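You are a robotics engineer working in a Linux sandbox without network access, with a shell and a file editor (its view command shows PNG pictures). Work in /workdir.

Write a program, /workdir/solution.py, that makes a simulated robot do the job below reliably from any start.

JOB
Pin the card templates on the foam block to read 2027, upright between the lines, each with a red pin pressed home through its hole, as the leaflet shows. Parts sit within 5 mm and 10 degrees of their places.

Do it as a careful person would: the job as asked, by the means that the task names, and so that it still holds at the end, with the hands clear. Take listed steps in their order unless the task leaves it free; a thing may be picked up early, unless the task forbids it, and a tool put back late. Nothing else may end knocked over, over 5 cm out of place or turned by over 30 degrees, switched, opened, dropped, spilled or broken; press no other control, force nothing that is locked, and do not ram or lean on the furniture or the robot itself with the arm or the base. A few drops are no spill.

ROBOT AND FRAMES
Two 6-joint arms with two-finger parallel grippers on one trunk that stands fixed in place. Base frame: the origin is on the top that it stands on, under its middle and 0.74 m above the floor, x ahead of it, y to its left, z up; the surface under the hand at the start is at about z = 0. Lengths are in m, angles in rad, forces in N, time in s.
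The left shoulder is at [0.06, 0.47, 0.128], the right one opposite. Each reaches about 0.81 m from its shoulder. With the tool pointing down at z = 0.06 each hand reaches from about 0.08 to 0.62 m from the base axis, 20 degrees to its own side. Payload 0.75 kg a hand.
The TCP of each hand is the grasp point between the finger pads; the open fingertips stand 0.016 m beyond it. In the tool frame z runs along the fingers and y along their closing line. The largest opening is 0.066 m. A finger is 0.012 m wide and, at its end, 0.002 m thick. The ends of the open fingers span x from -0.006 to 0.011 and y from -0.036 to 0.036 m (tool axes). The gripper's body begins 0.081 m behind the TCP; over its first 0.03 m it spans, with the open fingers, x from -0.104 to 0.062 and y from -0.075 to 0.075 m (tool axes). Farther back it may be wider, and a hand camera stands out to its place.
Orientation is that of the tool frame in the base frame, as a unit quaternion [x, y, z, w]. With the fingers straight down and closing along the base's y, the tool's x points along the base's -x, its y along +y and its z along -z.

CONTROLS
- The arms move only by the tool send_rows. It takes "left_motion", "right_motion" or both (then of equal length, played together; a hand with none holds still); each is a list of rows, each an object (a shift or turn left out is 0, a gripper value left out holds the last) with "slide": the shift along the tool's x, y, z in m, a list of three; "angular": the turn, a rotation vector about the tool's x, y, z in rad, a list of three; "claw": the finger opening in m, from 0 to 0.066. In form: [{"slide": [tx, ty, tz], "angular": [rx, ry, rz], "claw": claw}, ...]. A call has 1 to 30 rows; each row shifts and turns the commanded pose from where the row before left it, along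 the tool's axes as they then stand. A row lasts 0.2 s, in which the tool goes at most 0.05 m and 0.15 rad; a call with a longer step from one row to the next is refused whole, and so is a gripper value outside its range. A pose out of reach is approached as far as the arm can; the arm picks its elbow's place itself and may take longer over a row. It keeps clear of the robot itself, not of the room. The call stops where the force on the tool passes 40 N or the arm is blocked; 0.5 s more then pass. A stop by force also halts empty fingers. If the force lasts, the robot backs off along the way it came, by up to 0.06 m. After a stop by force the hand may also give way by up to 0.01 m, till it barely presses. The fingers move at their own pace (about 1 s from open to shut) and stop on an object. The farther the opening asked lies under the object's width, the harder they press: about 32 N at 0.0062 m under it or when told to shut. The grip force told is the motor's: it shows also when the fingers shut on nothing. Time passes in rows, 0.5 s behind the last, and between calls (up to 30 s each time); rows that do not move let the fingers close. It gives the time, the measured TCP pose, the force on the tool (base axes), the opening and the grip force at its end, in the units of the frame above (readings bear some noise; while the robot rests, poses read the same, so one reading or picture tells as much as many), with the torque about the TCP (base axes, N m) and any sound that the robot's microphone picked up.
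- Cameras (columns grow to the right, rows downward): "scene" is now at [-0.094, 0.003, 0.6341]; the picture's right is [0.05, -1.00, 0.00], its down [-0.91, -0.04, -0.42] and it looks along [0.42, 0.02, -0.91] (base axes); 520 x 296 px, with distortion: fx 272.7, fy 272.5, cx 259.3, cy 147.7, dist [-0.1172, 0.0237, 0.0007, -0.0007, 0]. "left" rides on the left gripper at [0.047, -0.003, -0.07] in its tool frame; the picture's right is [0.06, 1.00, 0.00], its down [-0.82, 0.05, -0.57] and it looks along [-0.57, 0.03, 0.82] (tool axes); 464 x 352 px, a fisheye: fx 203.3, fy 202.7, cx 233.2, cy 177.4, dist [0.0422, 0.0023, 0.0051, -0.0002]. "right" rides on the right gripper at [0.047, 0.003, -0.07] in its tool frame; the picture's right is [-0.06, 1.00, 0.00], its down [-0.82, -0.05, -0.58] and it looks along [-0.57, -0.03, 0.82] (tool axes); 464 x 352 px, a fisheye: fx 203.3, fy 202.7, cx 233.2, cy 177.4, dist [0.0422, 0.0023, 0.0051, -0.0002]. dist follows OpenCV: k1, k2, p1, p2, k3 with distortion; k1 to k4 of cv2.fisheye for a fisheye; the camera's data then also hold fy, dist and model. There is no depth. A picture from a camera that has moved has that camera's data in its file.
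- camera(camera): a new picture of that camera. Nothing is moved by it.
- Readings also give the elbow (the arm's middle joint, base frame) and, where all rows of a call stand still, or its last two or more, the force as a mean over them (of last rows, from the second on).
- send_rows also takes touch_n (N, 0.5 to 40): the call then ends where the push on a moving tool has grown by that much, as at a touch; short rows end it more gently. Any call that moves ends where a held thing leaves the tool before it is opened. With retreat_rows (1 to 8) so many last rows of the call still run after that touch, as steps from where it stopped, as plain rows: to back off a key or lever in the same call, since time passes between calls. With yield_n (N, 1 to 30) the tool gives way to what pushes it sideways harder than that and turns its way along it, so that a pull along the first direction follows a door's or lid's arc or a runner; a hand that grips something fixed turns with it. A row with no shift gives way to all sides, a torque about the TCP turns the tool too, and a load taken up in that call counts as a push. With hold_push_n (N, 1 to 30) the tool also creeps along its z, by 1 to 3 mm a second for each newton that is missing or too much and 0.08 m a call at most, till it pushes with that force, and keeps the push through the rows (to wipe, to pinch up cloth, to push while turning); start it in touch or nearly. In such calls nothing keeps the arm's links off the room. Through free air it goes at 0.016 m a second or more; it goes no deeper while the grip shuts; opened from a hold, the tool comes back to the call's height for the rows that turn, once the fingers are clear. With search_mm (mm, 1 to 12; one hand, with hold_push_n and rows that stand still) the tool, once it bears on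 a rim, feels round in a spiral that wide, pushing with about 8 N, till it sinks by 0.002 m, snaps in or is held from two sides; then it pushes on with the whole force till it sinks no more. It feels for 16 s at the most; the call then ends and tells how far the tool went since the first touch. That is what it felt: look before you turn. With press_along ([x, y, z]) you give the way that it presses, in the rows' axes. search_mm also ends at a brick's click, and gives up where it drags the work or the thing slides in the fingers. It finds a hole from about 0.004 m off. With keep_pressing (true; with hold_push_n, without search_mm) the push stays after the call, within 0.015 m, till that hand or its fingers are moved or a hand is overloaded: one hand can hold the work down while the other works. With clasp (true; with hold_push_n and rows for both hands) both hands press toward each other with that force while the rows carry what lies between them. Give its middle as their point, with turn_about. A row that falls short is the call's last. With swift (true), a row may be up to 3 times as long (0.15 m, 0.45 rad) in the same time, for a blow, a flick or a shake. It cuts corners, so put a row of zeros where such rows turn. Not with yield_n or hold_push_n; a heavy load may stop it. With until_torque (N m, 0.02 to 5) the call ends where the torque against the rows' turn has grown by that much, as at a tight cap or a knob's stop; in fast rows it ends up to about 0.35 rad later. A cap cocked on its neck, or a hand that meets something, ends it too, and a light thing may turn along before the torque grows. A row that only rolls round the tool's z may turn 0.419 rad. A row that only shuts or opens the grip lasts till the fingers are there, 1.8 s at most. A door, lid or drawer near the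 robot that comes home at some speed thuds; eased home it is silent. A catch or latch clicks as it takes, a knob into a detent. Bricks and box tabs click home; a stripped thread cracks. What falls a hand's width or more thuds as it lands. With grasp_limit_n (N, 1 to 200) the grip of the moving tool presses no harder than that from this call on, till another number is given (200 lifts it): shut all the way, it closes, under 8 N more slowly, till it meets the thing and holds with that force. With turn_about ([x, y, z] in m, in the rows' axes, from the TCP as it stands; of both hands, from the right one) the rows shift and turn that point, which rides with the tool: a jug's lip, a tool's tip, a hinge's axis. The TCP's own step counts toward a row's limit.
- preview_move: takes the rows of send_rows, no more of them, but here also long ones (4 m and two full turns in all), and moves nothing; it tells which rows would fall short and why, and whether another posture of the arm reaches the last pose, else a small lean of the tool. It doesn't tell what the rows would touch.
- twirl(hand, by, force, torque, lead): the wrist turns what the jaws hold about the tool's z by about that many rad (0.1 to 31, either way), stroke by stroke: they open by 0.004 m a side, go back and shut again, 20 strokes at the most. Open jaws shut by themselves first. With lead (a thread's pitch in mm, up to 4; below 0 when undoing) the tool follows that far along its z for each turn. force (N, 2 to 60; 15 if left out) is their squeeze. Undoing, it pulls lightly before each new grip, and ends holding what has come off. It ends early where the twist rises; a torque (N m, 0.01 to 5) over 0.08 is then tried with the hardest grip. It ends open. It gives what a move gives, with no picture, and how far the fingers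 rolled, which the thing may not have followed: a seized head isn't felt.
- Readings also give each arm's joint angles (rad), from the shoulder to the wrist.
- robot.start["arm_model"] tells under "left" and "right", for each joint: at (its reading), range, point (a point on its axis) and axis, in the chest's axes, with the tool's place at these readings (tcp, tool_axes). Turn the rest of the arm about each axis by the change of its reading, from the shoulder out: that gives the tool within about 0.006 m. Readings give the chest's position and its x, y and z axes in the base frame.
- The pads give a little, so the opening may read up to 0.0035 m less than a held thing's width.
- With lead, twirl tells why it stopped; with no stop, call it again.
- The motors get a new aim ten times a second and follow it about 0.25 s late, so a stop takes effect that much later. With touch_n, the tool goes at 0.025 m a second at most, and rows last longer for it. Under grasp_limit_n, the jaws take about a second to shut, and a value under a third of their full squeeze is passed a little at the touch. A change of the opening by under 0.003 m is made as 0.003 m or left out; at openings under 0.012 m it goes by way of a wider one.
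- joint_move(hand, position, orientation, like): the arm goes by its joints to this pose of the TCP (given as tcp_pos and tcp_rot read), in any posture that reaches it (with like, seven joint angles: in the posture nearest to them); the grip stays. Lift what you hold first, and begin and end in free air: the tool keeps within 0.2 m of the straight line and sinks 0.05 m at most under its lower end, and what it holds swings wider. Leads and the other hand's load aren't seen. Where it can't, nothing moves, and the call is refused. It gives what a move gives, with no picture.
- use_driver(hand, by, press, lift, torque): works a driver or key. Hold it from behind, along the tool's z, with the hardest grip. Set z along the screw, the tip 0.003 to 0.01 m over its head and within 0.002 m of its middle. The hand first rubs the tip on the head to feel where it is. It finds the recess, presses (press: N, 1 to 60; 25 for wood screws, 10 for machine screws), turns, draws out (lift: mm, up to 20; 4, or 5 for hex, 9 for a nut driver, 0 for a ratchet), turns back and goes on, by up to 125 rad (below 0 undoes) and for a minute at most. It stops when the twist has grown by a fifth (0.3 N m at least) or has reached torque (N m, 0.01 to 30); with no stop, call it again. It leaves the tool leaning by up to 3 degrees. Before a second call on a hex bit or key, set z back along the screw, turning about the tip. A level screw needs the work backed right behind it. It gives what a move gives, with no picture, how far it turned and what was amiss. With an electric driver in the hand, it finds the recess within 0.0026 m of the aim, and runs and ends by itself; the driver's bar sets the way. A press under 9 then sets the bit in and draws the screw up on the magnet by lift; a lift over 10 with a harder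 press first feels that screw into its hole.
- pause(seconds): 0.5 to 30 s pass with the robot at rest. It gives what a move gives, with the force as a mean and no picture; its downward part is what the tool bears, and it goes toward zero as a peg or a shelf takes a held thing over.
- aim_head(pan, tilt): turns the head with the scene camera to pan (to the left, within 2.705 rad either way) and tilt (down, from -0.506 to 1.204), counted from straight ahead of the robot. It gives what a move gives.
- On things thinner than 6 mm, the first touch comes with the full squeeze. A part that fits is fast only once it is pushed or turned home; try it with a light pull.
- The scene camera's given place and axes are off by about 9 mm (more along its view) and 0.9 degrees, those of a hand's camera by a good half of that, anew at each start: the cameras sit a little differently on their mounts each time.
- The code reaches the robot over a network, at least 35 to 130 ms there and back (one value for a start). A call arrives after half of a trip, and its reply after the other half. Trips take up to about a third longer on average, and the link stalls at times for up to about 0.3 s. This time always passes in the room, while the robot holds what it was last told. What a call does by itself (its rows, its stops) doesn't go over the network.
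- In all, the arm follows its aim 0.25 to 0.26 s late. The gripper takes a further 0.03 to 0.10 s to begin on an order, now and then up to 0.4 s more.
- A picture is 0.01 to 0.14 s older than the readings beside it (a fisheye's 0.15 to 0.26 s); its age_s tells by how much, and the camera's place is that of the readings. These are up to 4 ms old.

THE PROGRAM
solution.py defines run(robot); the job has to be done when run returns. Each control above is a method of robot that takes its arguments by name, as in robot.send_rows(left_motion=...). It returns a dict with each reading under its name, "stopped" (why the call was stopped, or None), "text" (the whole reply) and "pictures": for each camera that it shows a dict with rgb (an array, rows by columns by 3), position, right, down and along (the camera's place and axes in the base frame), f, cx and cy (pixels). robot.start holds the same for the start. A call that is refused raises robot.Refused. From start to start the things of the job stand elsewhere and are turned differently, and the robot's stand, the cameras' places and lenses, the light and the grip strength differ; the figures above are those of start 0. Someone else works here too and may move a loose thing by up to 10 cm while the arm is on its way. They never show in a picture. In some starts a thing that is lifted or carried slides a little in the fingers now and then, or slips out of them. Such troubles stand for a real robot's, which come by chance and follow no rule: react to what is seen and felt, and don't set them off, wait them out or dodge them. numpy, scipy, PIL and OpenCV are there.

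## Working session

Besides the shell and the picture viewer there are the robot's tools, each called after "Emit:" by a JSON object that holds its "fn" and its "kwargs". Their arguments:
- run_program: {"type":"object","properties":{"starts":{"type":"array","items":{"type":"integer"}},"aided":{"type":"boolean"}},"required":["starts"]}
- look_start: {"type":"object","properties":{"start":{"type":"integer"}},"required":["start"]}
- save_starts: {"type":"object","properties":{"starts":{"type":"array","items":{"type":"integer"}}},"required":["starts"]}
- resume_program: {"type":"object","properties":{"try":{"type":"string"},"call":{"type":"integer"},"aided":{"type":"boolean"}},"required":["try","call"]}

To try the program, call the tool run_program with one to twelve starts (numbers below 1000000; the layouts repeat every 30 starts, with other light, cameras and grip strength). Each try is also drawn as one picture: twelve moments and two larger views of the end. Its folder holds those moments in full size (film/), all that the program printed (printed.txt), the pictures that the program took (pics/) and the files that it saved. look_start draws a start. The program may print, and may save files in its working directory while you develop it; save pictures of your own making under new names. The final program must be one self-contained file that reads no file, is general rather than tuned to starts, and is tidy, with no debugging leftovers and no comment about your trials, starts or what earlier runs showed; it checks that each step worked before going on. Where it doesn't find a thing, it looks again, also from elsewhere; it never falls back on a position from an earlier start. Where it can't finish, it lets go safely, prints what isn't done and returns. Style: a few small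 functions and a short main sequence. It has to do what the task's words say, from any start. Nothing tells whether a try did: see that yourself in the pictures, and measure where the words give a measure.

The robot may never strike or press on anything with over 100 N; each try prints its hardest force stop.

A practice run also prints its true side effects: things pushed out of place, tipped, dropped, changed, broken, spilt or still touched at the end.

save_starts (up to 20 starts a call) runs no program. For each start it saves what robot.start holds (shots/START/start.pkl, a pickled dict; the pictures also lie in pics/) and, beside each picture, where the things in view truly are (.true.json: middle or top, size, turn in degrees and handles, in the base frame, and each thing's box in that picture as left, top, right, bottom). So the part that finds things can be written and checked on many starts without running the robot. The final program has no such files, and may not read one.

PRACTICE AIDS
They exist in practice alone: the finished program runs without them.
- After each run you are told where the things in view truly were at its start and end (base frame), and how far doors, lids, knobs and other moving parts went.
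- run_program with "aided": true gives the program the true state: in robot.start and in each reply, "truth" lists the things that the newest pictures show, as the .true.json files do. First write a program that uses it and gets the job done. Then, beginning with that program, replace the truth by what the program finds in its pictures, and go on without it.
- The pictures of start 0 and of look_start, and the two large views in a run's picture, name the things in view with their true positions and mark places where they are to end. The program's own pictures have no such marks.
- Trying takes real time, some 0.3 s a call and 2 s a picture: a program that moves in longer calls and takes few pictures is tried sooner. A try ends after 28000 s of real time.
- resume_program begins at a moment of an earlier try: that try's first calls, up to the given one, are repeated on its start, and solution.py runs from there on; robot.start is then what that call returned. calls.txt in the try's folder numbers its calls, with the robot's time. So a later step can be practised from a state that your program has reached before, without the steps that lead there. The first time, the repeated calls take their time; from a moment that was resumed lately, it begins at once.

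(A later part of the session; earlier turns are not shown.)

View /workdir/v/b.png

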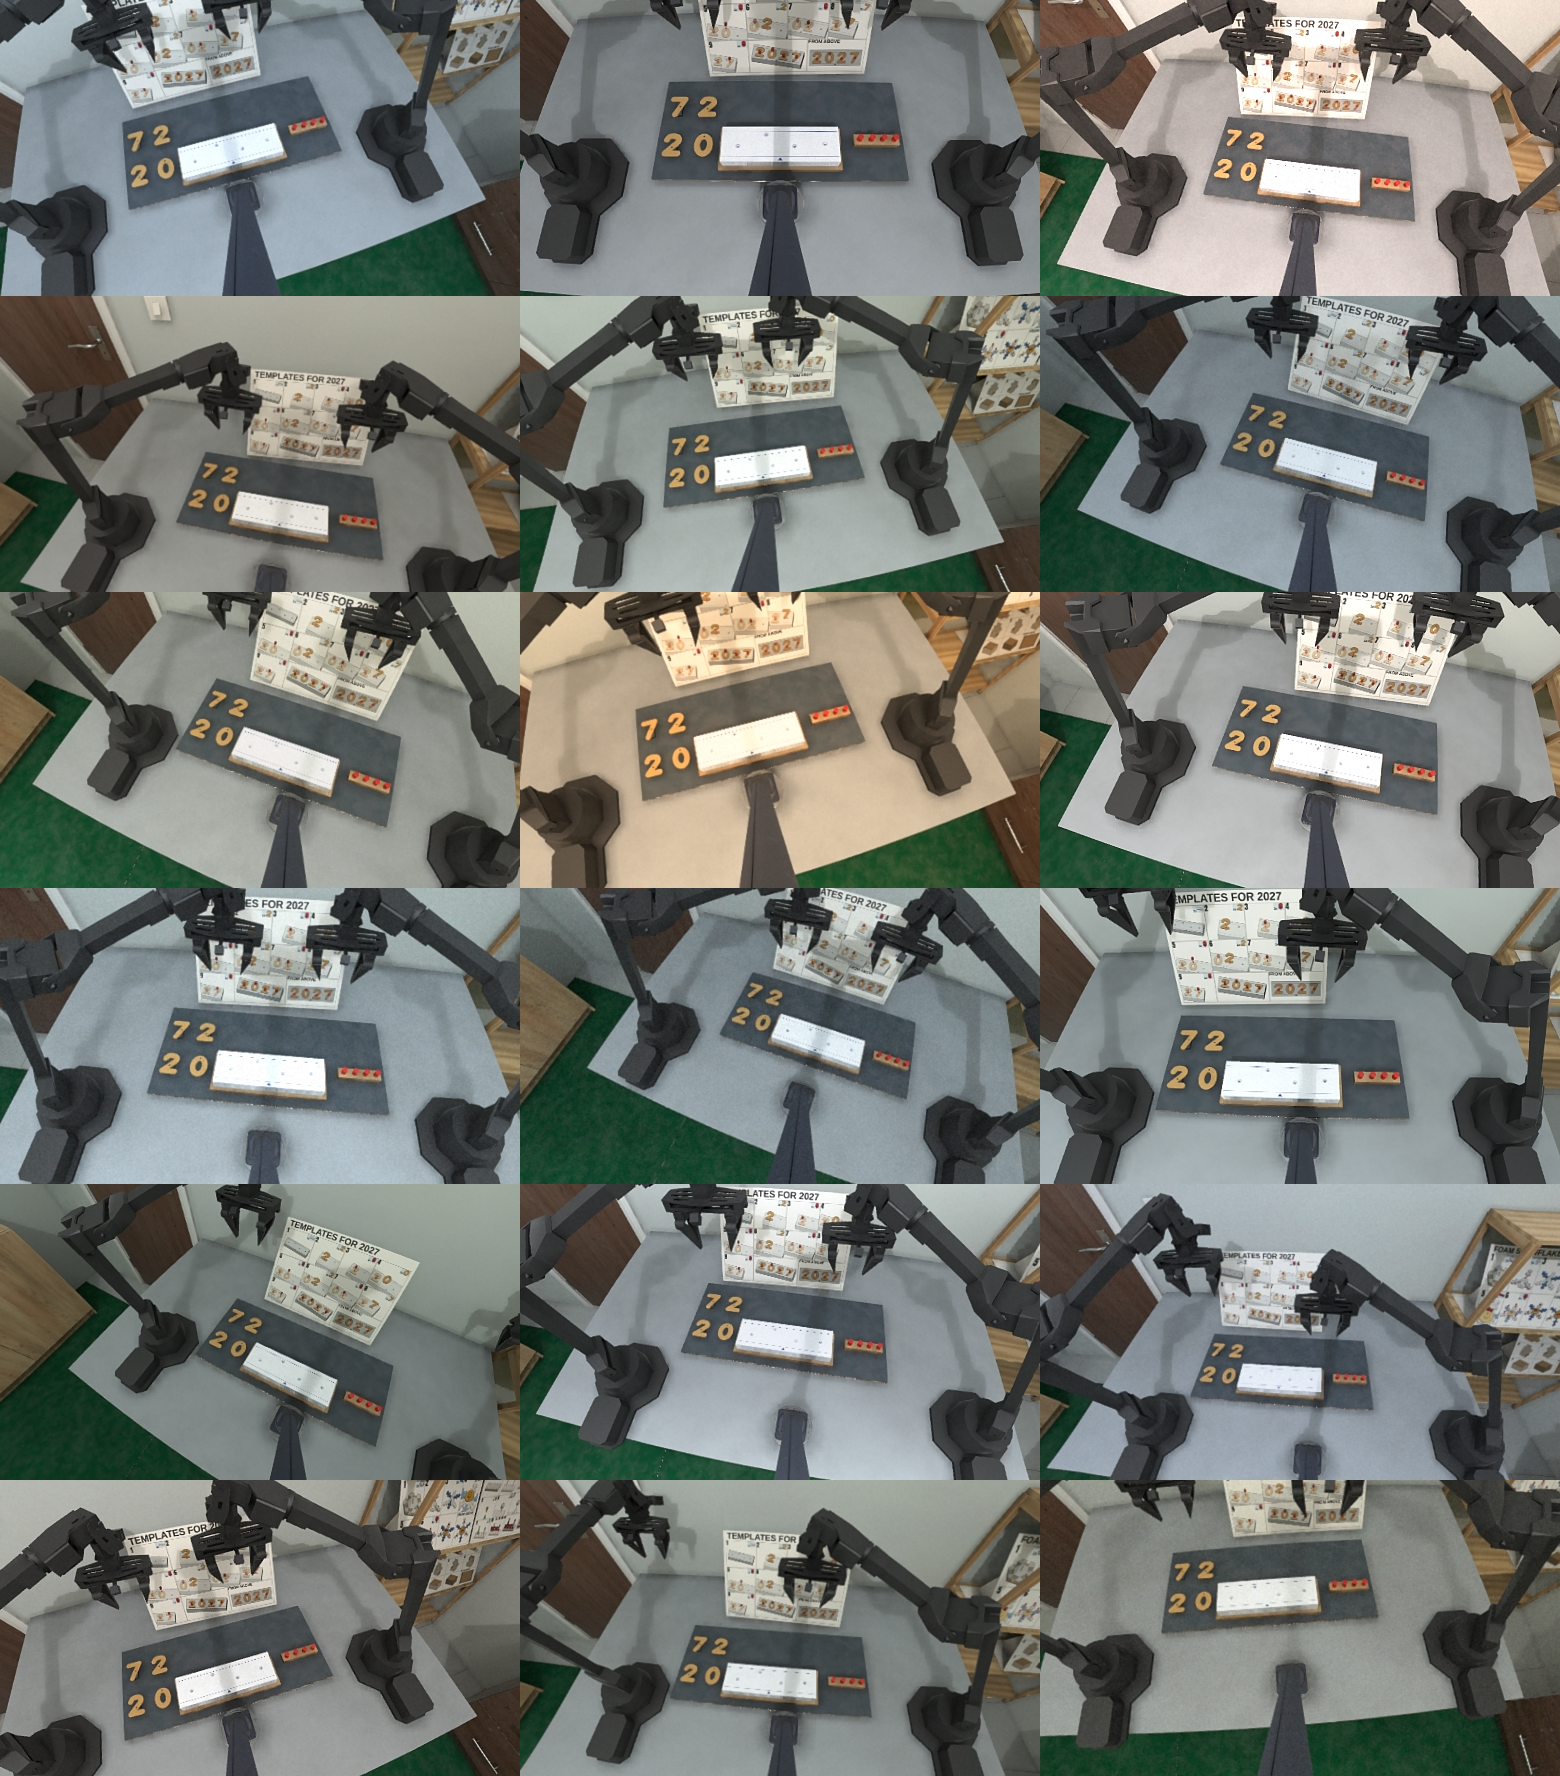

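```bash
mkdir -p /workdir/dev; cd /workdir; cat > solution.py <<'EOF'
import numpy as np, os, pickle, time
from scipy.spatial.transform import Rotation as Rot
np.set_printoptions(precision=4, suppress=True, linewidth=200)
DOWN = np.diag([-1., 1., -1.])
def pose(r, h):
    return np.array(r[h+'_tcp_pos']), Rot.from_quat(r[h+'_tcp_rot']).as_matrix()
def rows_to(p0, R0, p1, R1, step=0.03, turn=0.12, claw=None):
    rv = Rot.from_matrix(R0.T@R1).as_rotvec()
    n = max(1, int(np.ceil(max(np.linalg.norm(p1-p0)/step, np.linalg.norm(rv)/turn))))
    out=[]; R=R0
    for i in range(n):
        row={'slide': (R.T@(p1-p0)/n).tolist(), 'angular': (rv/n).tolist()}
        if claw is not None: row['claw']=claw
        out.append(row); R=R@Rot.from_rotvec(rv/n).as_matrix()
    return out
def run(robot):
    print(os.getcwd(), os.listdir('.'), os.path.exists('/workdir/dev'), [a for a in dir(robot) if a[0]!='_'])
    st={'r':robot.start}
    cmd={h:pose(robot.start,h) for h in ('left','right')}
    def go(h,p,R=DOWN,claw=None,**k):
        p=np.array(p,float)
        r=robot.send_rows(**{h+'_motion':rows_to(*cmd[h],p,R,claw=claw)},**k); cmd[h]=(p,R); st['r']=r
        q,Q=pose(r,h)
        print(h,p,'err',(q-p)*1000,np.degrees(Rot.from_matrix(Q@R.T).as_rotvec()),r[h+'_ft_force'],r['stopped'],list(r.get('pictures',{})),r['clock'])
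        return r
    def Ry(a): return Rot.from_euler('y',a,degrees=True).as_matrix()
    def Rz(a): return Rot.from_euler('z',a,degrees=True).as_matrix()
    r=go('right',[0.22,-0.23,0.2]); print(r['text']); print(r.keys())
    r=go('left',[0.22,0.22,0.2])
    r=robot.aim_head(pan=0,tilt=1.0); print(r['text'])
    r=robot.camera(camera='scene'); print(r['text'], r.keys())
    go('left',[0.2,0.22,0.12]); robot.camera(camera='left')
    go('left',[0.141,0.22,0.07]); robot.camera(camera='left')
    go('left',[0.141,0.182,0.05]); robot.camera(camera='left')
    go('left',[0.141,0.258,0.05]); robot.camera(camera='left')
    go('left',[0.245,0.258,0.05]); robot.camera(camera='left')
    go('left',[0.245,0.258,0.12])
    go('left',[0.131,0.09,0.12]); robot.camera(camera='left')
    go('left',[0.131,0.09,0.08]); robot.camera(camera='left')
    go('left',[0.131,0.03,0.08]); robot.camera(camera='left')
    go('left',[0.131,0.03,0.14],claw=0.0); robot.camera(camera='left')
    go('left',[0.33,0.05,0.15],Ry(-25)@DOWN,claw=0.066); robot.camera(camera='left')
    go('left',[0.33,-0.08,0.15],Ry(-25)@DOWN,claw=0.066); robot.camera(camera='left')
    go('left',[0.22,0.22,0.2])
    go('right',[0.153,-0.228,0.12]); robot.camera(camera='right')
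    go('right',[0.153,-0.214,0.07]); robot.camera(camera='right')
    go('right',[0.124,-0.214,0.07]); robot.camera(camera='right')
    go('right',[0.124,-0.214,0.12])
    go('right',[0.131,-0.09,0.12]); robot.camera(camera='right')
    go('right',[0.131,0.09,0.12]); robot.camera(camera='right')
    robot.camera(camera='scene')
    go('right',[0.22,-0.23,0.2])
EOF
```

```text
(no output)
```

Emit:
{"fn": "run_program", "kwargs": {"starts": [0], "aided": true}}

```text
start 0: the program ran to its end; ended at 32 s after 41 calls; force stops 0; side effects: none; picture: runs/004_start0/film.png
truly, at the start (base frame, m): punched card two middle [0.245, 0.182, 0.019], turned -90.0 degrees; punched card nought middle [0.141, 0.182, 0.019], turned -90.0 degrees; punched card two middle [0.141, 0.258, 0.019], turned -90.0 degrees; punched card seven middle [0.245, 0.258, 0.019], turned -90.0 degrees; red push pin middle [0.153, -0.186, 0.029], turned -90.0 degrees; red push pin middle [0.124, -0.213, 0.017], turned 16.0 degrees; red push pin middle [0.153, -0.242, 0.029], turned -90.0 degrees; red push pin middle [0.153, -0.27, 0.029], turned -90.0 degrees; template leaflet middle [0.446, -0.014, 0.133], turned -91.0 degrees; template work board middle [0.193, 0.0, 0.014], turned -90.0 degrees; ruled foam block middle [0.131, 0.0, 0.032], turned -90.0 degrees
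truly, at the end (base frame, m): punched card two middle [0.245, 0.182, 0.019], turned -90.0 degrees; punched card nought middle [0.141, 0.182, 0.019], turned -90.0 degrees; punched card two middle [0.141, 0.258, 0.019], turned -90.0 degrees; punched card seven middle [0.245, 0.258, 0.019], turned -90.0 degrees; red push pin middle [0.153, -0.186, 0.029], turned -90.0 degrees; red push pin middle [0.124, -0.213, 0.017], turned 16.0 degrees; red push pin middle [0.153, -0.242, 0.029], turned -90.0 degrees; red push pin middle [0.153, -0.27, 0.029], turned -90.0 degrees; ruled foam block middle [0.131, 0.0, 0.032], turned -90.0 degrees; template work board middle [0.193, 0.0, 0.014], turned -90.0 degrees; template leaflet middle [0.446, -0.014, 0.133], turned -91.0 degrees
01, 0.002]
right_ft_force: [2.9, 2.7, 1.7]
right_moment: [-0.07, -0.02, 0.04]
right_opening: 0.066
right_grasp_force: 0.1
right_joint angles: [0.97, -0.234, 0.0, 1.918, 0.0, 1.454, 0.972]
right_elbow: [0.053, -0.48, 0.4341]
chest position: [-0.0002, -0.0001, 0.128]
chest axes: [[1.0, 0.0, 0.0], [0.0, 1.0, 0.0], [0.0, 0.0, 1.0]]
head pan, tilt: [0.002, 1.002]
taken dict_keys(['stopped', 'text', 'taken', 'truth', 'pictures'])
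left [0.2  0.22 0.12] err [ 4.8 -2.2  4. ] [-0.4584 -0.3438  0.3438] [1.1, -0.2, 2.5] None [] 5.9
left [0.141 0.22  0.07 ] err [ 4.1 -0.8  2.1] [-0.3438 -0.4584  0.3438] [1.3, -2.4, 0.2] None [] 7.1
left [0.141 0.182 0.05 ] err [2.4 5.6 0.3] [ 0.2292 -0.3438  0.3438] [-0.2, 3.9, -0.6] None [] 8.1
left [0.141 0.258 0.05 ] err [ 2.  -3.7  0.9] [-0.1146 -0.4584  0.1146] [0.6, -3.7, -0.9] None [] 9.3
left [0.245 0.258 0.05 ] err [-2.   0.9  1.6] [-0.2292 -0.3438  0.1146] [-3.5, 2.2, 0.0] None [] 10.7
left [0.245 0.258 0.12 ] err [-1.8  1.6 -4.8] [0.573  0.3438 0.    ] [0.8, -1.0, -3.0] None [] 11.9
left [0.131 0.09  0.12 ] err [14.8 26.5  3.2] [ 0.1146 -0.3438  0.2292] [-0.9, 5.4, -0.9] None [] 13.8
left [0.131 0.09  0.08 ] err [16.  21.9 35.7] [-0.4584 -0.5729  0.2292] [1.0, -0.8, 1.9] None [] 14.6
left [0.131 0.03  0.08 ] err [15.9 82.  35.4] [-0.4584 -0.5729  0.2292] [1.0, -0.4, 2.0] None [] 15.4
left [0.131 0.03  0.14 ] err [ 15.9  82.9 -24.5] [-0.2292 -0.6875  0.1146] [0.1, 0.3, 0.8] None [] 16.7
left [0.33 0.05 0.15] err [  9.6  83.5 -27. ] [0.1119 0.4023 0.0248] [-2.0, 4.9, -0.7] None [] 18.7
left [ 0.33 -0.08  0.15] err [ 14.8  85.3 -27.1] [ 0.3109 -0.07    0.1863] [-2.9, 7.3, -0.8] None [] 20.3
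left [0.22 0.22 0.2 ] err [ 14.6  80.8 -27.3] [-0.2292 -0.3438  0.    ] [2.2, -2.9, 0.5] None [] 23.1
right [ 0.153 -0.228  0.12 ] err [ 2.3 -0.3  3.1] [ 0.6875 -0.3438 -0.1146] [1.2, 0.2, 1.5] None [] 24.4
right [ 0.153 -0.214  0.07 ] err [2.7 0.4 5.3] [ 0.8021 -0.5729 -0.2292] [-0.1, 0.9, 1.6] None [] 25.4
right [ 0.124 -0.214  0.07 ] err [3.6 0.1 0.5] [ 0.1146 -0.3438 -0.1146] [1.6, 3.8, 0.1] None [] 26.2
right [ 0.124 -0.214  0.12 ] err [ 1.9 -5.3 -4.7] [-0.4584 -0.2292 -0.2292] [0.0, -0.3, -2.7] None [] 27.2
right [ 0.131 -0.09   0.12 ] err [  -2.4 -102.4    0.2] [ 0.2292 -0.4584 -0.2292] [0.4, -4.4, -1.5] None [] 28.2
right [0.131 0.09  0.12 ] err [  -2.7 -282.     0.4] [ 0.2292 -0.4584 -0.2292] [-0.2, -4.0, -1.7] None [] 29.0
right [ 0.22 -0.23  0.2 ] err [  -6.5 -277.6   -5.5] [ 1.2605  0.2292 -0.1146] [-2.0, 1.4, -3.1] None [] 32.0
```

```bash
cd /workdir/runs/004_start0; ls . pics film; head -c 3500 printed.txt; cat calls.txt | cut -c1-260
```

```text
.:
calls.txt
film
film.png
pics
printed.txt
solution.py

film:
00_0s.png
01_5s.png
02_5s.png
03_11s.png
04_17s.png
05_17s.png
06_23s.png
07_23s.png
08_28s.png
09_29s.png
10_29s.png
11_32s.png

pics:
000_left.json
000_left.png
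000_right.json
000_right.png
000_scene.json
000_scene.png
004_scene.json
004_scene.png
006_left.json
006_left.png
008_left.json
008_left.png
010_left.json
010_left.png
012_left.json
012_left.png
015_left.json
015_left.png
018_left.json
018_left.png
020_left.json
020_left.png
022_left.json
022_left.png
025_left.json
025_left.png
027_left.json
027_left.png
029_left.json
029_left.png
033_right.json
033_right.png
035_right.json
035_right.png
037_right.json
037_right.png
041_right.json
041_right.png
043_right.json
043_right.png
044_scene.json
044_scene.png
/workdir/runs/004_start0 ['.link', 'solution.py', 'printed.txt', 'pics'] True ['Refused', 'start']
right [ 0.22 -0.23  0.2 ] err [ 3.1 -2.4  0.8] [ 0.2292 -0.2292 -0.2292] [2.1, 2.4, 1.6] None [] 1.7
clock: 1.7
left_tcp_pos: [0.3344, 0.1148, 0.2352]
left_tcp_rot: [0.002, 1.0, 0.009, -0.005]
left_ft_force: [1.3, -0.6, 0.9]
left_moment: [0.0, 0.07, -0.02]
left_opening: 0.066
left_grasp_force: 0.1
left_joint angles: [0.913, 0.34, 0.0, 1.084, -0.002, 1.738, 0.908]
left_elbow: [0.1551, 0.346, 0.3909]
right_tcp_pos: [0.2231, -0.2324, 0.2008]
right_tcp_rot: [0.002, 1.0, 0.002, 0.002]
right_ft_force: [2.1, 2.4, 1.6]
right_moment: [-0.07, -0.05, 0.07]
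right_opening: 0.066
right_grasp_force: 0.1
right_joint angles: [0.97, -0.232, 0.0, 1.913, 0.0, 1.457, 0.972]
right_elbow: [0.0541, -0.479, 0.4341]
right joints allow a turn about the tool's z of: [2.094, -4.014]
chest position: [-0.0002, -0.0001, 0.128]
chest axes: [[1.0, 0.0, 0.0], [0.0, 1.0, 0.0], [0.0, 0.0, 1.0]]
head pan, tilt: [0.045, 1.136]
dict_keys(['stopped', 'text', 'clock', 'left_tcp_pos', 'left_tcp_rot', 'left_ft_force', 'left_moment', 'left_opening', 'left_grasp_force', 'left_joint angles', 'left_elbow', 'right_tcp_pos', 'right_tcp_rot', 'right_ft_force', 'right_moment', 'right_opening', 'right_grasp_force', 'right_joint angles', 'right_elbow', "right joints allow a turn about the tool's z of", 'chest position', 'chest axes', 'head pan, tilt', 'truth', 'pictures'])
left [0.22 0.22 0.2 ] err [ 3.8 -2.3 -1.5] [0.3438 0.2292 0.2292] [3.1, -3.8, 1.2] None [] 3.5
clock: 4.6
left_tcp_pos: [0.2229, 0.218, 0.1977]
left_tcp_rot: [-0.002, 1.0, 0.003, -0.002]
left_ft_force: [2.9, -3.2, 1.9]
left_moment: [0.04, 0.07, -0.07]
left_opening: 0.066
left_grasp_force: 0.0
left_joint angles: [0.997, -0.185, 0.0, 1.878, 0.0, 1.456, 0.998]
left_elbow: [0.0621, 0.4671, 0.4338]
right_tcp_pos: [0.2223, -0.2334, 0.2002]
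right_tcp_rot: [0.002, 1.0, 0.001, 0.002]
right_ft_force: [2.9, 2.7, 1.7]
right_moment: [-0.07, -0.02, 0.04]
right_opening: 0.066
right_grasp_force: 0.1
right_joint angles: [0.97, -0.234, 0.0, 1.918, 0.0, 1.454, 0.972]
right_elbow: [0.053, -0.48, 0.4341]
chest position: [-0.0002, -0.0001, 0.128]
chest axes: [[1.0, 0.0, 0.0], [0.0, 1.0, 0.0], [0.0, 0.0, 1.0]]
head pan, tilt: [0.002, 1.002]
taken dict_keys(['stopped', 'text', 'taken', 'truth', 'pictures'])
left [0.2  0.22 0.12] err [ 4.8 -2.2  4. ] [-0.4584 -0.3438  0.3438] [1.1, -0.2, 2.5] None [] 5.9
left [0.141 0.22  0.07 ] err [ 4.1 -0.8  2.1] [-0.3438 -0.4584  0.3438] [1.3, -2.4, 0.2] None [] 7.1
left [0.141 0.182 0.05 ] err [2.4 5.6 0.3] [ 0.2292 -0.3438  0.3438] [-0.2, 3.9, -0.6] None [] 8.1
left [0.141 0.258 0.05 ] err [ 2.  -3.7  0.9] [-0.1146 -0.4584  0.1146] [0.6, -3.7, -0.9] None [] 9.3
left [0.245 0.258 0.05 ] err [-2.   0.9  1.6] [-0.2292 -0.3438  0.1146] [-3.5, 2.2, 0.0] None [] 10.7
left [0.245 0.258 0.12 ] err [-1.8  1.6 -4.8] [0.573  0.3438 0.    ] [0.8, -1.0, -3.0] None [] 11.9
left [0.131 0.09  0.12 ] err [14.8 26.5  3.2] [ 0.1146 -0.3438  0.2292] [-0.9, 5.4, -0.9] None [] 13.8
left [0.131 0.09  0.08 ] err [16.  21.9 35.7] [-0.4584 -0.5729  0.2292] [1.0, -0.8, 1.9] None [] 14.6
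left [0.131 0.03  0.08 ] err [15.9 82.  35.4] [-0.4584 -0.5729  0.2292] [1.0, -0.4, 2.0] None [] 15.4
left [0.131 0.03  0.14 ] err [ 15.9  82.9 -24.5] [-0.2292 -0.6875  0.1146] [0.1, 0.3, 0.8] None [] 16.7
left [0.33 0.05 0.15] err [  9.6  83.5 -27. ] [0.1119 0.4023 0.0248] [-2.0, 4.9, -0.7] None [] 18.7
left [ 0.33 -0.08  0.15] err [ 14.8  85.3 -27.1] 1 1.7 s send_rows
2 3.5 s send_rows
3 4.6 s aim_head
4 4.7 s camera
5 5.9 s send_rows
6 6.0 s camera
7 7.1 s send_rows
8 7.1 s camera
9 8.1 s send_rows
10 8.1 s camera
11 9.3 s send_rows
12 9.3 s camera
13 10.7 s send_rows
14 10.7 s camera
15 11.9 s send_rows
16 13.8 s send_rows
17 13.9 s camera
18 14.6 s send_rows
19 14.7 s camera
20 15.4 s send_rows
21 15.5 s camera
22 16.7 s send_rows
23 16.8 s camera
24 18.7 s send_rows
25 18.7 s camera
26 20.3 s send_rows
27 20.3 s camera
28 23.1 s send_rows
29 24.4 s send_rows
30 24.5 s camera
31 25.4 s send_rows
32 25.5 s camera
33 26.2 s send_rows
34 26.3 s camera
35 27.2 s send_rows
36 28.2 s send_rows
37 28.2 s camera
38 29.0 s send_rows
39 29.0 s camera
40 29.1 s camera
41 32.0 s send_rows
```

View /workdir/runs/004_start0/film.png

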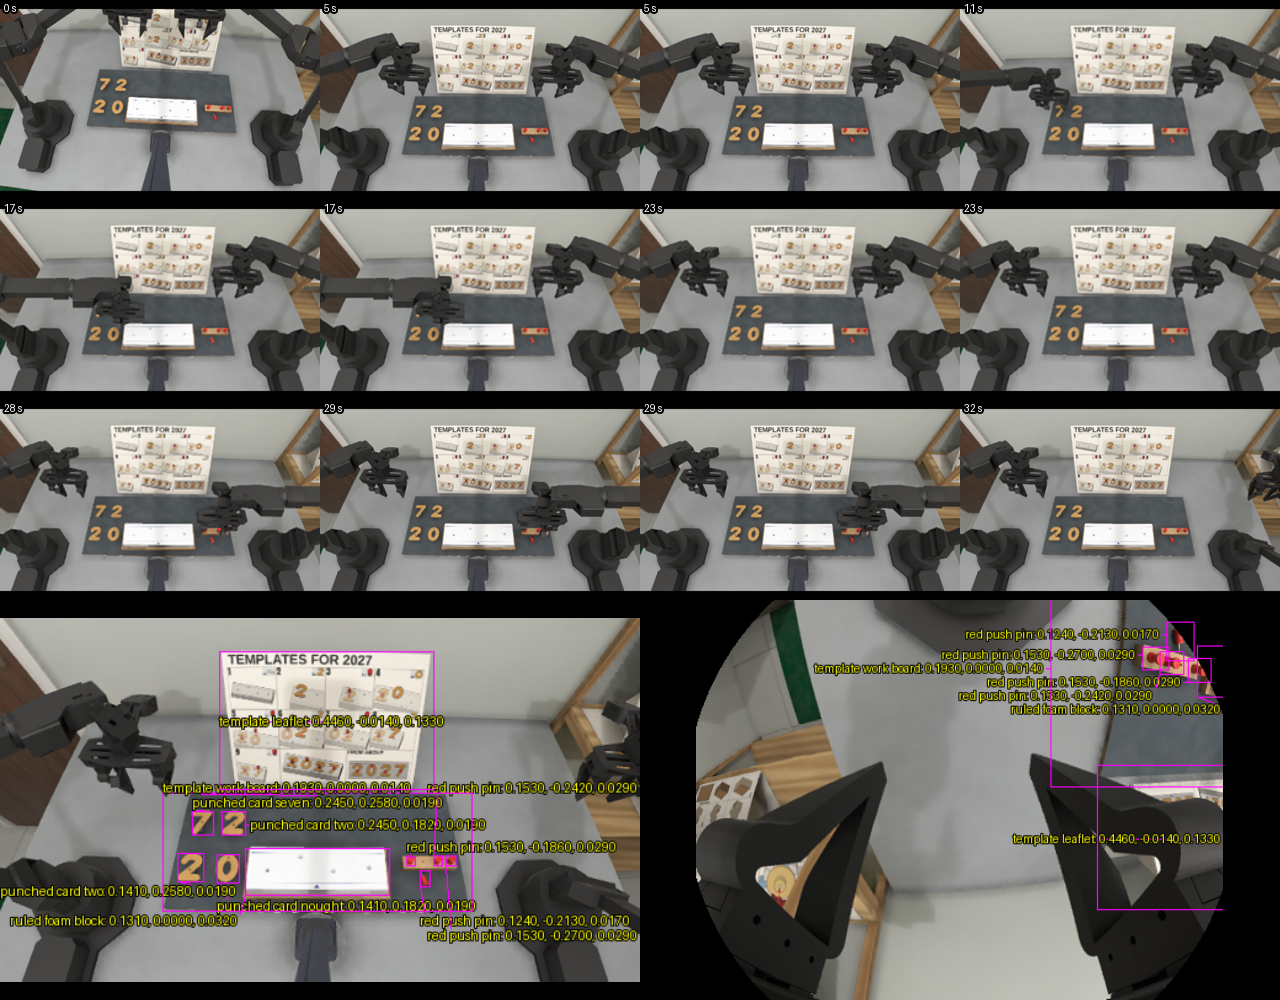

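```bash
cd /workdir; cat > dev/mont.py <<'EOF'
import sys,cv2,numpy as np
def mont(files,out,cols=3,s=1.0,crop=None):
    ims=[]
    for f in files:
        im=cv2.imread(f) if isinstance(f,str) else f
        if crop: im=im[crop[1]:crop[3],crop[0]:crop[2]]
        im=cv2.resize(im,None,fx=s,fy=s,interpolation=cv2.INTER_CUBIC)
        if isinstance(f,str): cv2.putText(im,f.split('/')[-1][:-4],(3,14),0,0.5,(0,255,255),1)
        ims.append(im)
    H=max(i.shape[0] for i in ims);W=max(i.shape[1] for i in ims)
    rows=(len(ims)+cols-1)//cols
    o=np.zeros((rows*H,cols*W,3),np.uint8)
    for k,i in enumerate(ims): o[k//cols*H:k//cols*H+i.shape[0],k%cols*W:k%cols*W+i.shape[1]]=i
    cv2.imwrite(out,o)
if __name__=='__main__':
    a=sys.argv
    crop=None
    if a[4].startswith('c'): crop=[int(x) for x in a[4][1:].split(',')]; del a[4]
    mont(a[4:],a[1],int(a[2]),float(a[3]),crop)
EOF
cd runs/004_start0/pics; python3 /workdir/dev/mont.py /workdir/v/a.png 3 1.2 006_left.png 008_left.png 010_left.png 012_left.png 015_left.png 018_left.png 025_left.png 027_left.png 029_left.png 033_right.png 035_right.png 037_right.png; cat 004_scene.json
```

```text
{"position": [-0.0834, 0.0001, 0.6437], "right": [0.0018, -1.0, 0.0], "down": [-0.8424, -0.0015, -0.5389], "along": [0.5389, 0.0009, -0.8424], "f": 272.7, "cx": 259.3, "cy": 147.7, "fy": 272.5, "dist": [-0.1172, 0.0237, 0.0007, -0.0007, 0], "model": "radial", "age_s": 0.027}
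```

View /workdir/v/a.png

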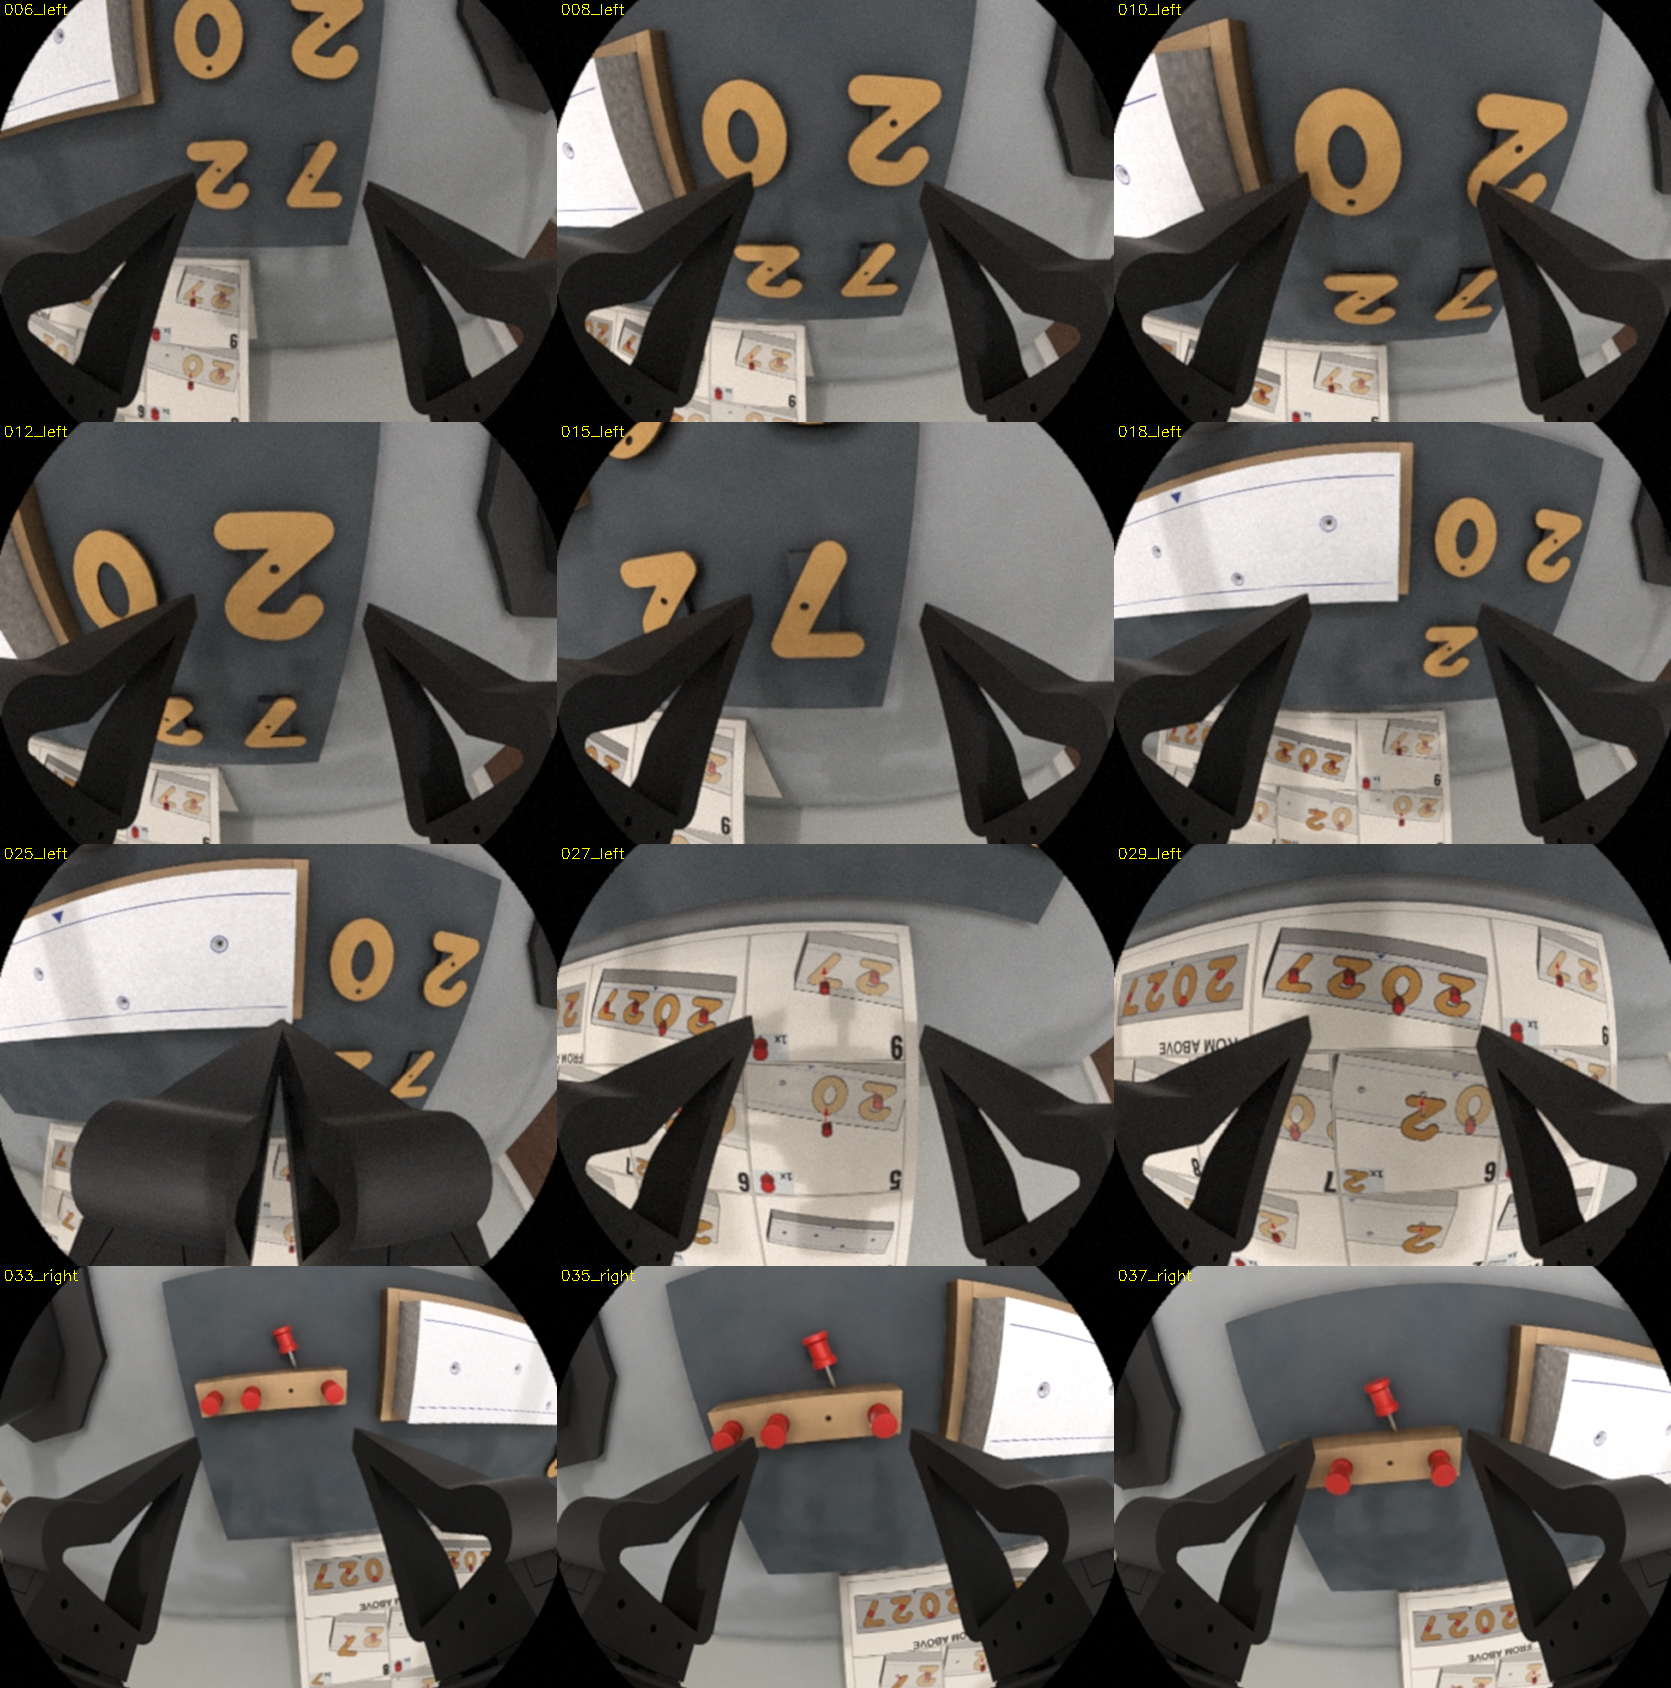

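```bash
cd /workdir; cat > dev/base.py <<'EOF'
import numpy as np, os, pickle, time, sys
from scipy.spatial.transform import Rotation as Rot
np.set_printoptions(precision=4, suppress=True, linewidth=200)
DOWN = np.diag([-1., 1., -1.])
def Rx(a): return Rot.from_euler('x',a,degrees=True).as_matrix()
def Ry(a): return Rot.from_euler('y',a,degrees=True).as_matrix()
def Rz(a): return Rot.from_euler('z',a,degrees=True).as_matrix()
def pose(r, h):
    return np.array(r[h+'_tcp_pos']), Rot.from_quat(r[h+'_tcp_rot']).as_matrix()
def rows_to(p0, R0, p1, R1, step=0.03, turn=0.12, claw=None):
    rv = Rot.from_matrix(R0.T@R1).as_rotvec()
    n = max(1, int(np.ceil(max(np.linalg.norm(p1-p0)/step, np.linalg.norm(rv)/turn))))
    out=[]; R=R0
    for i in range(n):
        row={'slide': (R.T@(p1-p0)/n).tolist(), 'angular': (rv/n).tolist()}
        if claw is not None: row['claw']=claw
        out.append(row); R=R@Rot.from_rotvec(rv/n).as_matrix()
    return out
class Dev:
    def __init__(s,robot):
        s.robot=robot; s.r=robot.start; s.cmd={h:pose(robot.start,h) for h in ('left','right')}; s.log=[]
    def go(s,h,p,R=None,claw=None,step=0.03,quiet=False,**k):
        p=np.array(p,float)
        if R is None: R=s.cmd[h][1]
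        r=s.robot.send_rows(**{h+'_motion':rows_to(*s.cmd[h],p,R,claw=claw,step=step)},**k); s.cmd[h]=(p,R); s.r=r
        q,Q=pose(r,h)
        if not quiet: print(h,p,'err',(q-p)*1000,np.degrees(Rot.from_matrix(Q@R.T).as_rotvec()).round(1),r[h+'_ft_force'],r[h+'_opening'],r[h+'_grasp_force'],r['stopped'],r['clock'], r['text'].split('clock')[0])
        return r
    def pic(s,c,tag=''):
        r=s.robot.camera(camera=c); s.log.append(dict(tag=tag,cam=c,pic=r['pictures'][c],truth=r.get('truth'),r={k:v for k,v in s.r.items() if k not in('pictures','truth')},cmd=dict(s.cmd))); return r
    def save(s): pickle.dump(s.log,open('log.pkl','wb'))
EOF
cat dev/base.py > solution.py; cat >> solution.py <<'EOF'
def run(robot):
    d=Dev(robot)
    d.go('right',[0.25,-0.33,0.2],DOWN); d.go('left',[0.25,0.33,0.2],DOWN)
    first=3
    for h,s in (('left',1),('right',-1)):
      for lean in (0,15):
        for yaw in (-150,-120,-105,-90,-75,-60,-45,-30,0,30,45,60,75,90,105,120,150,180):
            line=''
            for y in (0.14,0.09,0.03,0.0,-0.03,-0.09,-0.14):
                R=Ry(lean)@Rz(yaw)@DOWN
                p0,R0=d.cmd[h]
                a=np.array([0.27,y,0.13]); b=np.array([0.131,y,0.068])
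                rows=rows_to(p0,R0,a,R,0.5,1.0)+rows_to(a,R,b,R,0.5,1.0)
                r=robot.preview_move(**{h+'_motion':rows})
                if first and 'short' in r['text']: print(r['text'],r.keys()); first-=1
                d.log.append((h,lean,yaw,y,r['text']))
      if h=='left' : pass
    d.save()
EOF
```

```text
(no output)
```

Emit:
{"fn": "run_program", "kwargs": {"starts": [0], "aided": true}}

```text
start 0: the program ran to its end; ended at 24 s after 506 calls; force stops 0; side effects: none; picture: runs/005_start0/film.png
truly, at the start (base frame, m): punched card two middle [0.245, 0.182, 0.019], turned -90.0 degrees; punched card nought middle [0.141, 0.182, 0.019], turned -90.0 degrees; punched card two middle [0.141, 0.258, 0.019], turned -90.0 degrees; punched card seven middle [0.245, 0.258, 0.019], turned -90.0 degrees; red push pin middle [0.153, -0.186, 0.029], turned -90.0 degrees; red push pin middle [0.124, -0.213, 0.017], turned 16.0 degrees; red push pin middle [0.153, -0.242, 0.029], turned -90.0 degrees; red push pin middle [0.153, -0.27, 0.029], turned -90.0 degrees; template leaflet middle [0.446, -0.014, 0.133], turned -91.0 degrees; template work board middle [0.193, 0.0, 0.014], turned -90.0 degrees; ruled foam block middle [0.131, 0.0, 0.032], turned -90.0 degrees
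truly, at the end (base frame, m): punched card two middle [0.245, 0.182, 0.019], turned -90.0 degrees; punched card nought middle [0.141, 0.182, 0.019], turned -90.0 degrees; punched card two middle [0.141, 0.258, 0.019], turned -90.0 degrees; punched card seven middle [0.245, 0.258, 0.019], turned -90.0 degrees; red push pin middle [0.153, -0.186, 0.029], turned -90.0 degrees; red push pin middle [0.124, -0.213, 0.017], turned 16.0 degrees; red push pin middle [0.153, -0.242, 0.029], turned -90.0 degrees; red push pin middle [0.153, -0.27, 0.029], turned -90.0 degrees; template work board middle [0.193, 0.0, 0.014], turned -90.0 degrees; template leaflet middle [0.446, -0.014, 0.133], turned -91.0 degrees; ruled foam block middle [0.131, 0.0, 0.032], turned -90.0 degrees
right [ 0.25 -0.33  0.2 ] err [-0.1  0.9  0.2] [ 0.5 -0.2  0.1] [1.3, 2.3, 1.8] 0.066 0.1 None 2.4 
left [0.25 0.33 0.2 ] err [ 2.1 -3.6 -3.6] [-0.5 -0.1  0. ] [2.5, -3.1, 1.4] 0.066 0.1 None 4.5 
left hand would fall short: row 4 (row 4: the arm would meet the robot's body; short by 0.007 m and 0.0 rad; no clear posture reaches the last pose from here; it does with the tool turned by [0.227, 0.122, 0.0] rad about the base axes) dict_keys(['stopped', 'text', 'left hand would fall short', 'truth', 'pictures'])
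left hand would fall short: row 4 (row 4: the arm would meet the robot's body; short by 0.02 m and 0.0 rad; no clear posture reaches the last pose from here; it does with the tool turned by [-0.244, 0.07, 0.0] rad about the base axes) dict_keys(['stopped', 'text', 'left hand would fall short', 'truth', 'pictures'])
left hand would fall short: row 4 (row 4: the arm would meet the robot's body; short by 0.036 m and 0.0 rad; no clear posture reaches the last pose from here; it does with the tool turned by [-0.122, 0.227, 0.0] rad about the base axes) dict_keys(['stopped', 'text', 'left hand would fall short', 'truth', 'pictures'])
```

```bash
cd /workdir; cat > dev/prev.py <<'EOF'
import pickle,sys,re,collections
L=pickle.load(open(sys.argv[1],'rb'))
T=collections.OrderedDict()
for h,lean,yaw,y,t in L:
    if 'short' not in t: s='ok'
    else:
        m=re.findall(r'short by ([\d.]+) m and ([\d.]+) rad',t)
        s=('B' if "robot's body" in t else 'J' if 'joint' in t else '?')+(f'{float(m[-1][0])*1000:.0f}/{float(m[-1][1]):.1f}' if m else '')
    T.setdefault((h,lean,yaw),[]).append(s)
for k,v in T.items(): print(f'{k[0]:5s} {k[1]:3d} {k[2]:5d}',' '.join(f'{s:9s}' for s in v))
print(L[0][-1])
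EOF
python3 dev/prev.py runs/005_start0/log.pkl
```

```text
left    0  -150 B7/0.0    B20/0.0   B36/0.0   B41/0.0   B49/0.0   ?30/0.2   ?84/0.5  
left    0  -120 B10/0.0   B23/0.0   B38/0.0   B45/0.0   B53/0.0   ?33/0.2   ?86/0.4  
left    0  -105 B9/0.0    B22/0.0   B37/0.0   B45/0.0   B54/0.0   ?34/0.2   ?85/0.3  
left    0   -90 B9/0.0    B21/0.0   B37/0.0   B43/0.0   B50/0.0   ?33/0.1   ?85/0.3  
left    0   -75 B6/0.0    B18/0.0   B34/0.0   B44/0.0   B51/0.0   ?32/0.1   ?83/0.2  
left    0   -60 B7/0.0    B20/0.0   B36/0.0   B43/0.0   B51/0.0   ?32/0.1   ?83/0.2  
left    0   -45 B7/0.0    B20/0.0   B36/0.0   B43/0.0   B51/0.0   ?30/0.1   ?83/0.1  
left    0   -30 B7/0.0    B20/0.0   B36/0.0   B43/0.0   B51/0.0   ?31/0.0   ?83/0.1  
left    0     0 B7/0.0    B20/0.0   B36/0.0   B43/0.0   B51/0.0   ?30/0.0   ?83/0.0  
left    0    30 B7/0.0    B20/0.0   B36/0.0   B43/0.0   B51/0.0   ?30/0.0   ?83/0.1  
left    0    45 B7/0.0    B20/0.0   B36/0.0   B43/0.0   B51/0.0   ?31/0.1   ?83/0.1  
left    0    60 B7/0.0    B20/0.0   B36/0.0   B43/0.0   B51/0.0   ?32/0.1   ?83/0.2  
left    0    75 B6/0.0    B18/0.0   B34/0.0   B44/0.0   B51/0.0   ?32/0.1   ?83/0.2  
left    0    90 B9/0.0    B21/0.0   B37/0.0   B43/0.0   B50/0.0   ?33/0.1   ?85/0.3  
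left    0   105 J49/0.0   J69/0.0   J88/0.0   J98/0.0   J107/0.0  ?31/0.1   ?85/0.3  
left    0   120 J151/0.0  J9/0.1    J19/0.1   J25/0.2   J31/0.2   J42/0.2   ?86/0.4  
left    0   150 J39/0.5   J53/0.6   J72/0.6   J82/0.6   J92/0.6   J112/0.7  J129/0.7 
left    0   180 J14/0.2   J21/0.3   J31/0.3   J36/0.3   J42/0.4   J54/0.4   J63/0.4  
left   15  -150 ok        ok        ok        ok        ok        ?44/0.3   ?91/0.5  
left   15  -120 ok        ok        ok        ok        ok        ?47/0.2   ?94/0.4  
left   15  -105 ok        ok        ok        ok        ok        ?49/0.2   ?95/0.4  
left   15   -90 ok        ok        ok        ok        ok        ?49/0.2   ?95/0.3  
left   15   -75 ok        ok        ok        ok        ok        ?47/0.2   ?95/0.3  
left   15   -60 ok        ok        ok        ok        ok        ?47/0.1   ?95/0.2  
left   15   -45 ok        ok        ok        ok        ok        ?48/0.1   ?98/0.2  
left   15   -30 ok        ok        ok        ok        ok        ?48/0.1   ?99/0.1  
left   15     0 ok        ok        ok        ok        ok        ?51/0.0   ?101/0.1 
left   15    30 ok        ok        ok        ok        ok        ?53/0.1   ?104/0.1 
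left   15    45 ok        ok        ok        ok        ok        ?53/0.1   ?105/0.2 
left   15    60 ok        ok        ok        ok        ok        ?53/0.1   ?106/0.2 
left   15    75 ok        ok        ok        ok        ok        ?54/0.2   ?107/0.3 
left   15    90 ok        ok        ok        ok        ok        ?59/0.2   ?110/0.3 
left   15   105 ok        ok        ok        ok        J29/0.0   ?59/0.3   ?113/0.4 
left   15   120 J67/0.0   J117/0.0  J8/0.1    J14/0.1   J23/0.1   ?57/0.3   ?114/0.5 
left   15   150 J32/0.4   J45/0.5   J63/0.5   J73/0.6   J83/0.6   J106/0.6  J127/0.7 
left   15   180 J11/0.1   J16/0.2   J25/0.3   J30/0.3   J36/0.3   J48/0.3   J59/0.4  
right   0  -150 J132/0.7  J114/0.7  J93/0.6   J82/0.6   J73/0.6   J54/0.6   J40/0.5  
right   0  -120 ?83/0.4   J44/0.2   J31/0.2   J26/0.2   J21/0.1   J10/0.1   J3/0.0   
right   0  -105 ?84/0.3   ?33/0.1   J114/0.0  J98/0.0   J88/0.0   J69/0.0   J50/0.0  
right   0   -90 ?84/0.3   ?32/0.1   B52/0.0   B44/0.0   B38/0.0   B22/0.0   B10/0.0  
right   0   -75 ?85/0.2   ?30/0.1   B51/0.0   B44/0.0   B34/0.0   B19/0.0   B7/0.0   
right   0   -60 J86/0.2   ?31/0.1   B51/0.0   B43/0.0   B36/0.0   B20/0.0   B7/0.0   
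right   0   -45 ?86/0.1   ?34/0.1   B51/0.0   B44/0.0   B36/0.0   B20/0.0   B7/0.0   
right   0   -30 ?86/0.1   ?33/0.0   B51/0.0   B44/0.0   B36/0.0   B20/0.0   B8/0.0   
right   0     0 ?86/0.0   ?33/0.0   B51/0.0   B44/0.0   B36/0.0   B20/0.0   B8/0.0   
right   0    30 ?87/0.1   ?33/0.0   B51/0.0   B44/0.0   B36/0.0   B20/0.0   B8/0.0   
right   0    45 ?85/0.1   ?33/0.1   B51/0.0   B44/0.0   B36/0.0   B20/0.0   B7/0.0   
right   0    60 ?85/0.2   ?31/0.1   B51/0.0   B43/0.0   B36/0.0   B20/0.0   B7/0.0   
right   0    75 ?86/0.2   ?31/0.1   B51/0.0   B44/0.0   B34/0.0   B19/0.0   B7/0.0   
right   0    90 ?84/0.3   ?31/0.1   B52/0.0   B44/0.0   B38/0.0   B23/0.0   B10/0.0  
right   0   105 ?83/0.3   ?33/0.1   B55/0.0   B48/0.0   B40/0.0   B23/0.0   B11/0.0  
right   0   120 ?83/0.4   ?34/0.2   B54/0.0   B46/0.0   B38/0.0   B23/0.0   B10/0.0  
right   0   150 ?87/0.5   ?34/0.2   B49/0.0   B43/0.0   B36/0.0   B20/0.0   B7/0.0   
right   0   180 ?84/0.5   ?33/0.2   B53/0.0   B46/0.0   B38/0.0   B23/0.0   B8/0.0   
right  15  -150 J129/0.7  J107/0.6  J85/0.6   J74/0.6   J64/0.5   J46/0.5   J31/0.4  
right  15  -120 ?112/0.5  ?60/0.3   J25/0.1   J16/0.1   J8/0.1    J122/0.0  J67/0.0  
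right  15  -105 ?110/0.4  ?56/0.2   J38/0.0   ok        ok        ok        ok       
right  15   -90 ?109/0.4  ?55/0.2   ok        ok        ok        ok        ok       
right  15   -75 ?108/0.3  ?57/0.2   ok        ok        ok        ok        ok       
right  15   -60 ?106/0.2  ?55/0.1   ok        ok        ok        ok        ok       
right  15   -45 ?105/0.2  ?54/0.1   ok        ok        ok        ok        ok       
right  15   -30 ?104/0.1  ?53/0.1   ok        ok        ok        ok        ok       
right  15     0 ?102/0.1  ?51/0.0   ok        ok        ok        ok        ok       
right  15    30 ?100/0.1  ?51/0.1   ok        ok        ok        ok        ok       
right  15    45 ?100/0.2  ?51/0.1   ok        ok        ok        ok        ok       
right  15    60 ?98/0.2   ?50/0.1   ok        ok        ok        ok        ok       
right  15    75 ?98/0.3   ?50/0.2   ok        ok        ok        ok        ok       
right  15    90 ?94/0.3   ?46/0.2   ok        ok        ok        ok        ok       
right  15   105 ?94/0.3   ?46/0.2   ok        ok        ok        ok        ok       
right  15   120 ?92/0.4   ?47/0.2   ok        ok        ok        ok        ok       
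right  15   150 ?94/0.5   ?48/0.3   ok        ok        ok        ok        ok       
right  15   180 ?89/0.6   ?44/0.3   ok        ok        ok        ok        ok       
left hand would fall short: row 4 (row 4: the arm would meet the robot's body; short by 0.007 m and 0.0 rad; no clear posture reaches the last pose from here; it does with the tool turned by [0.227, 0.122, 0.0] rad about the base axes)
```

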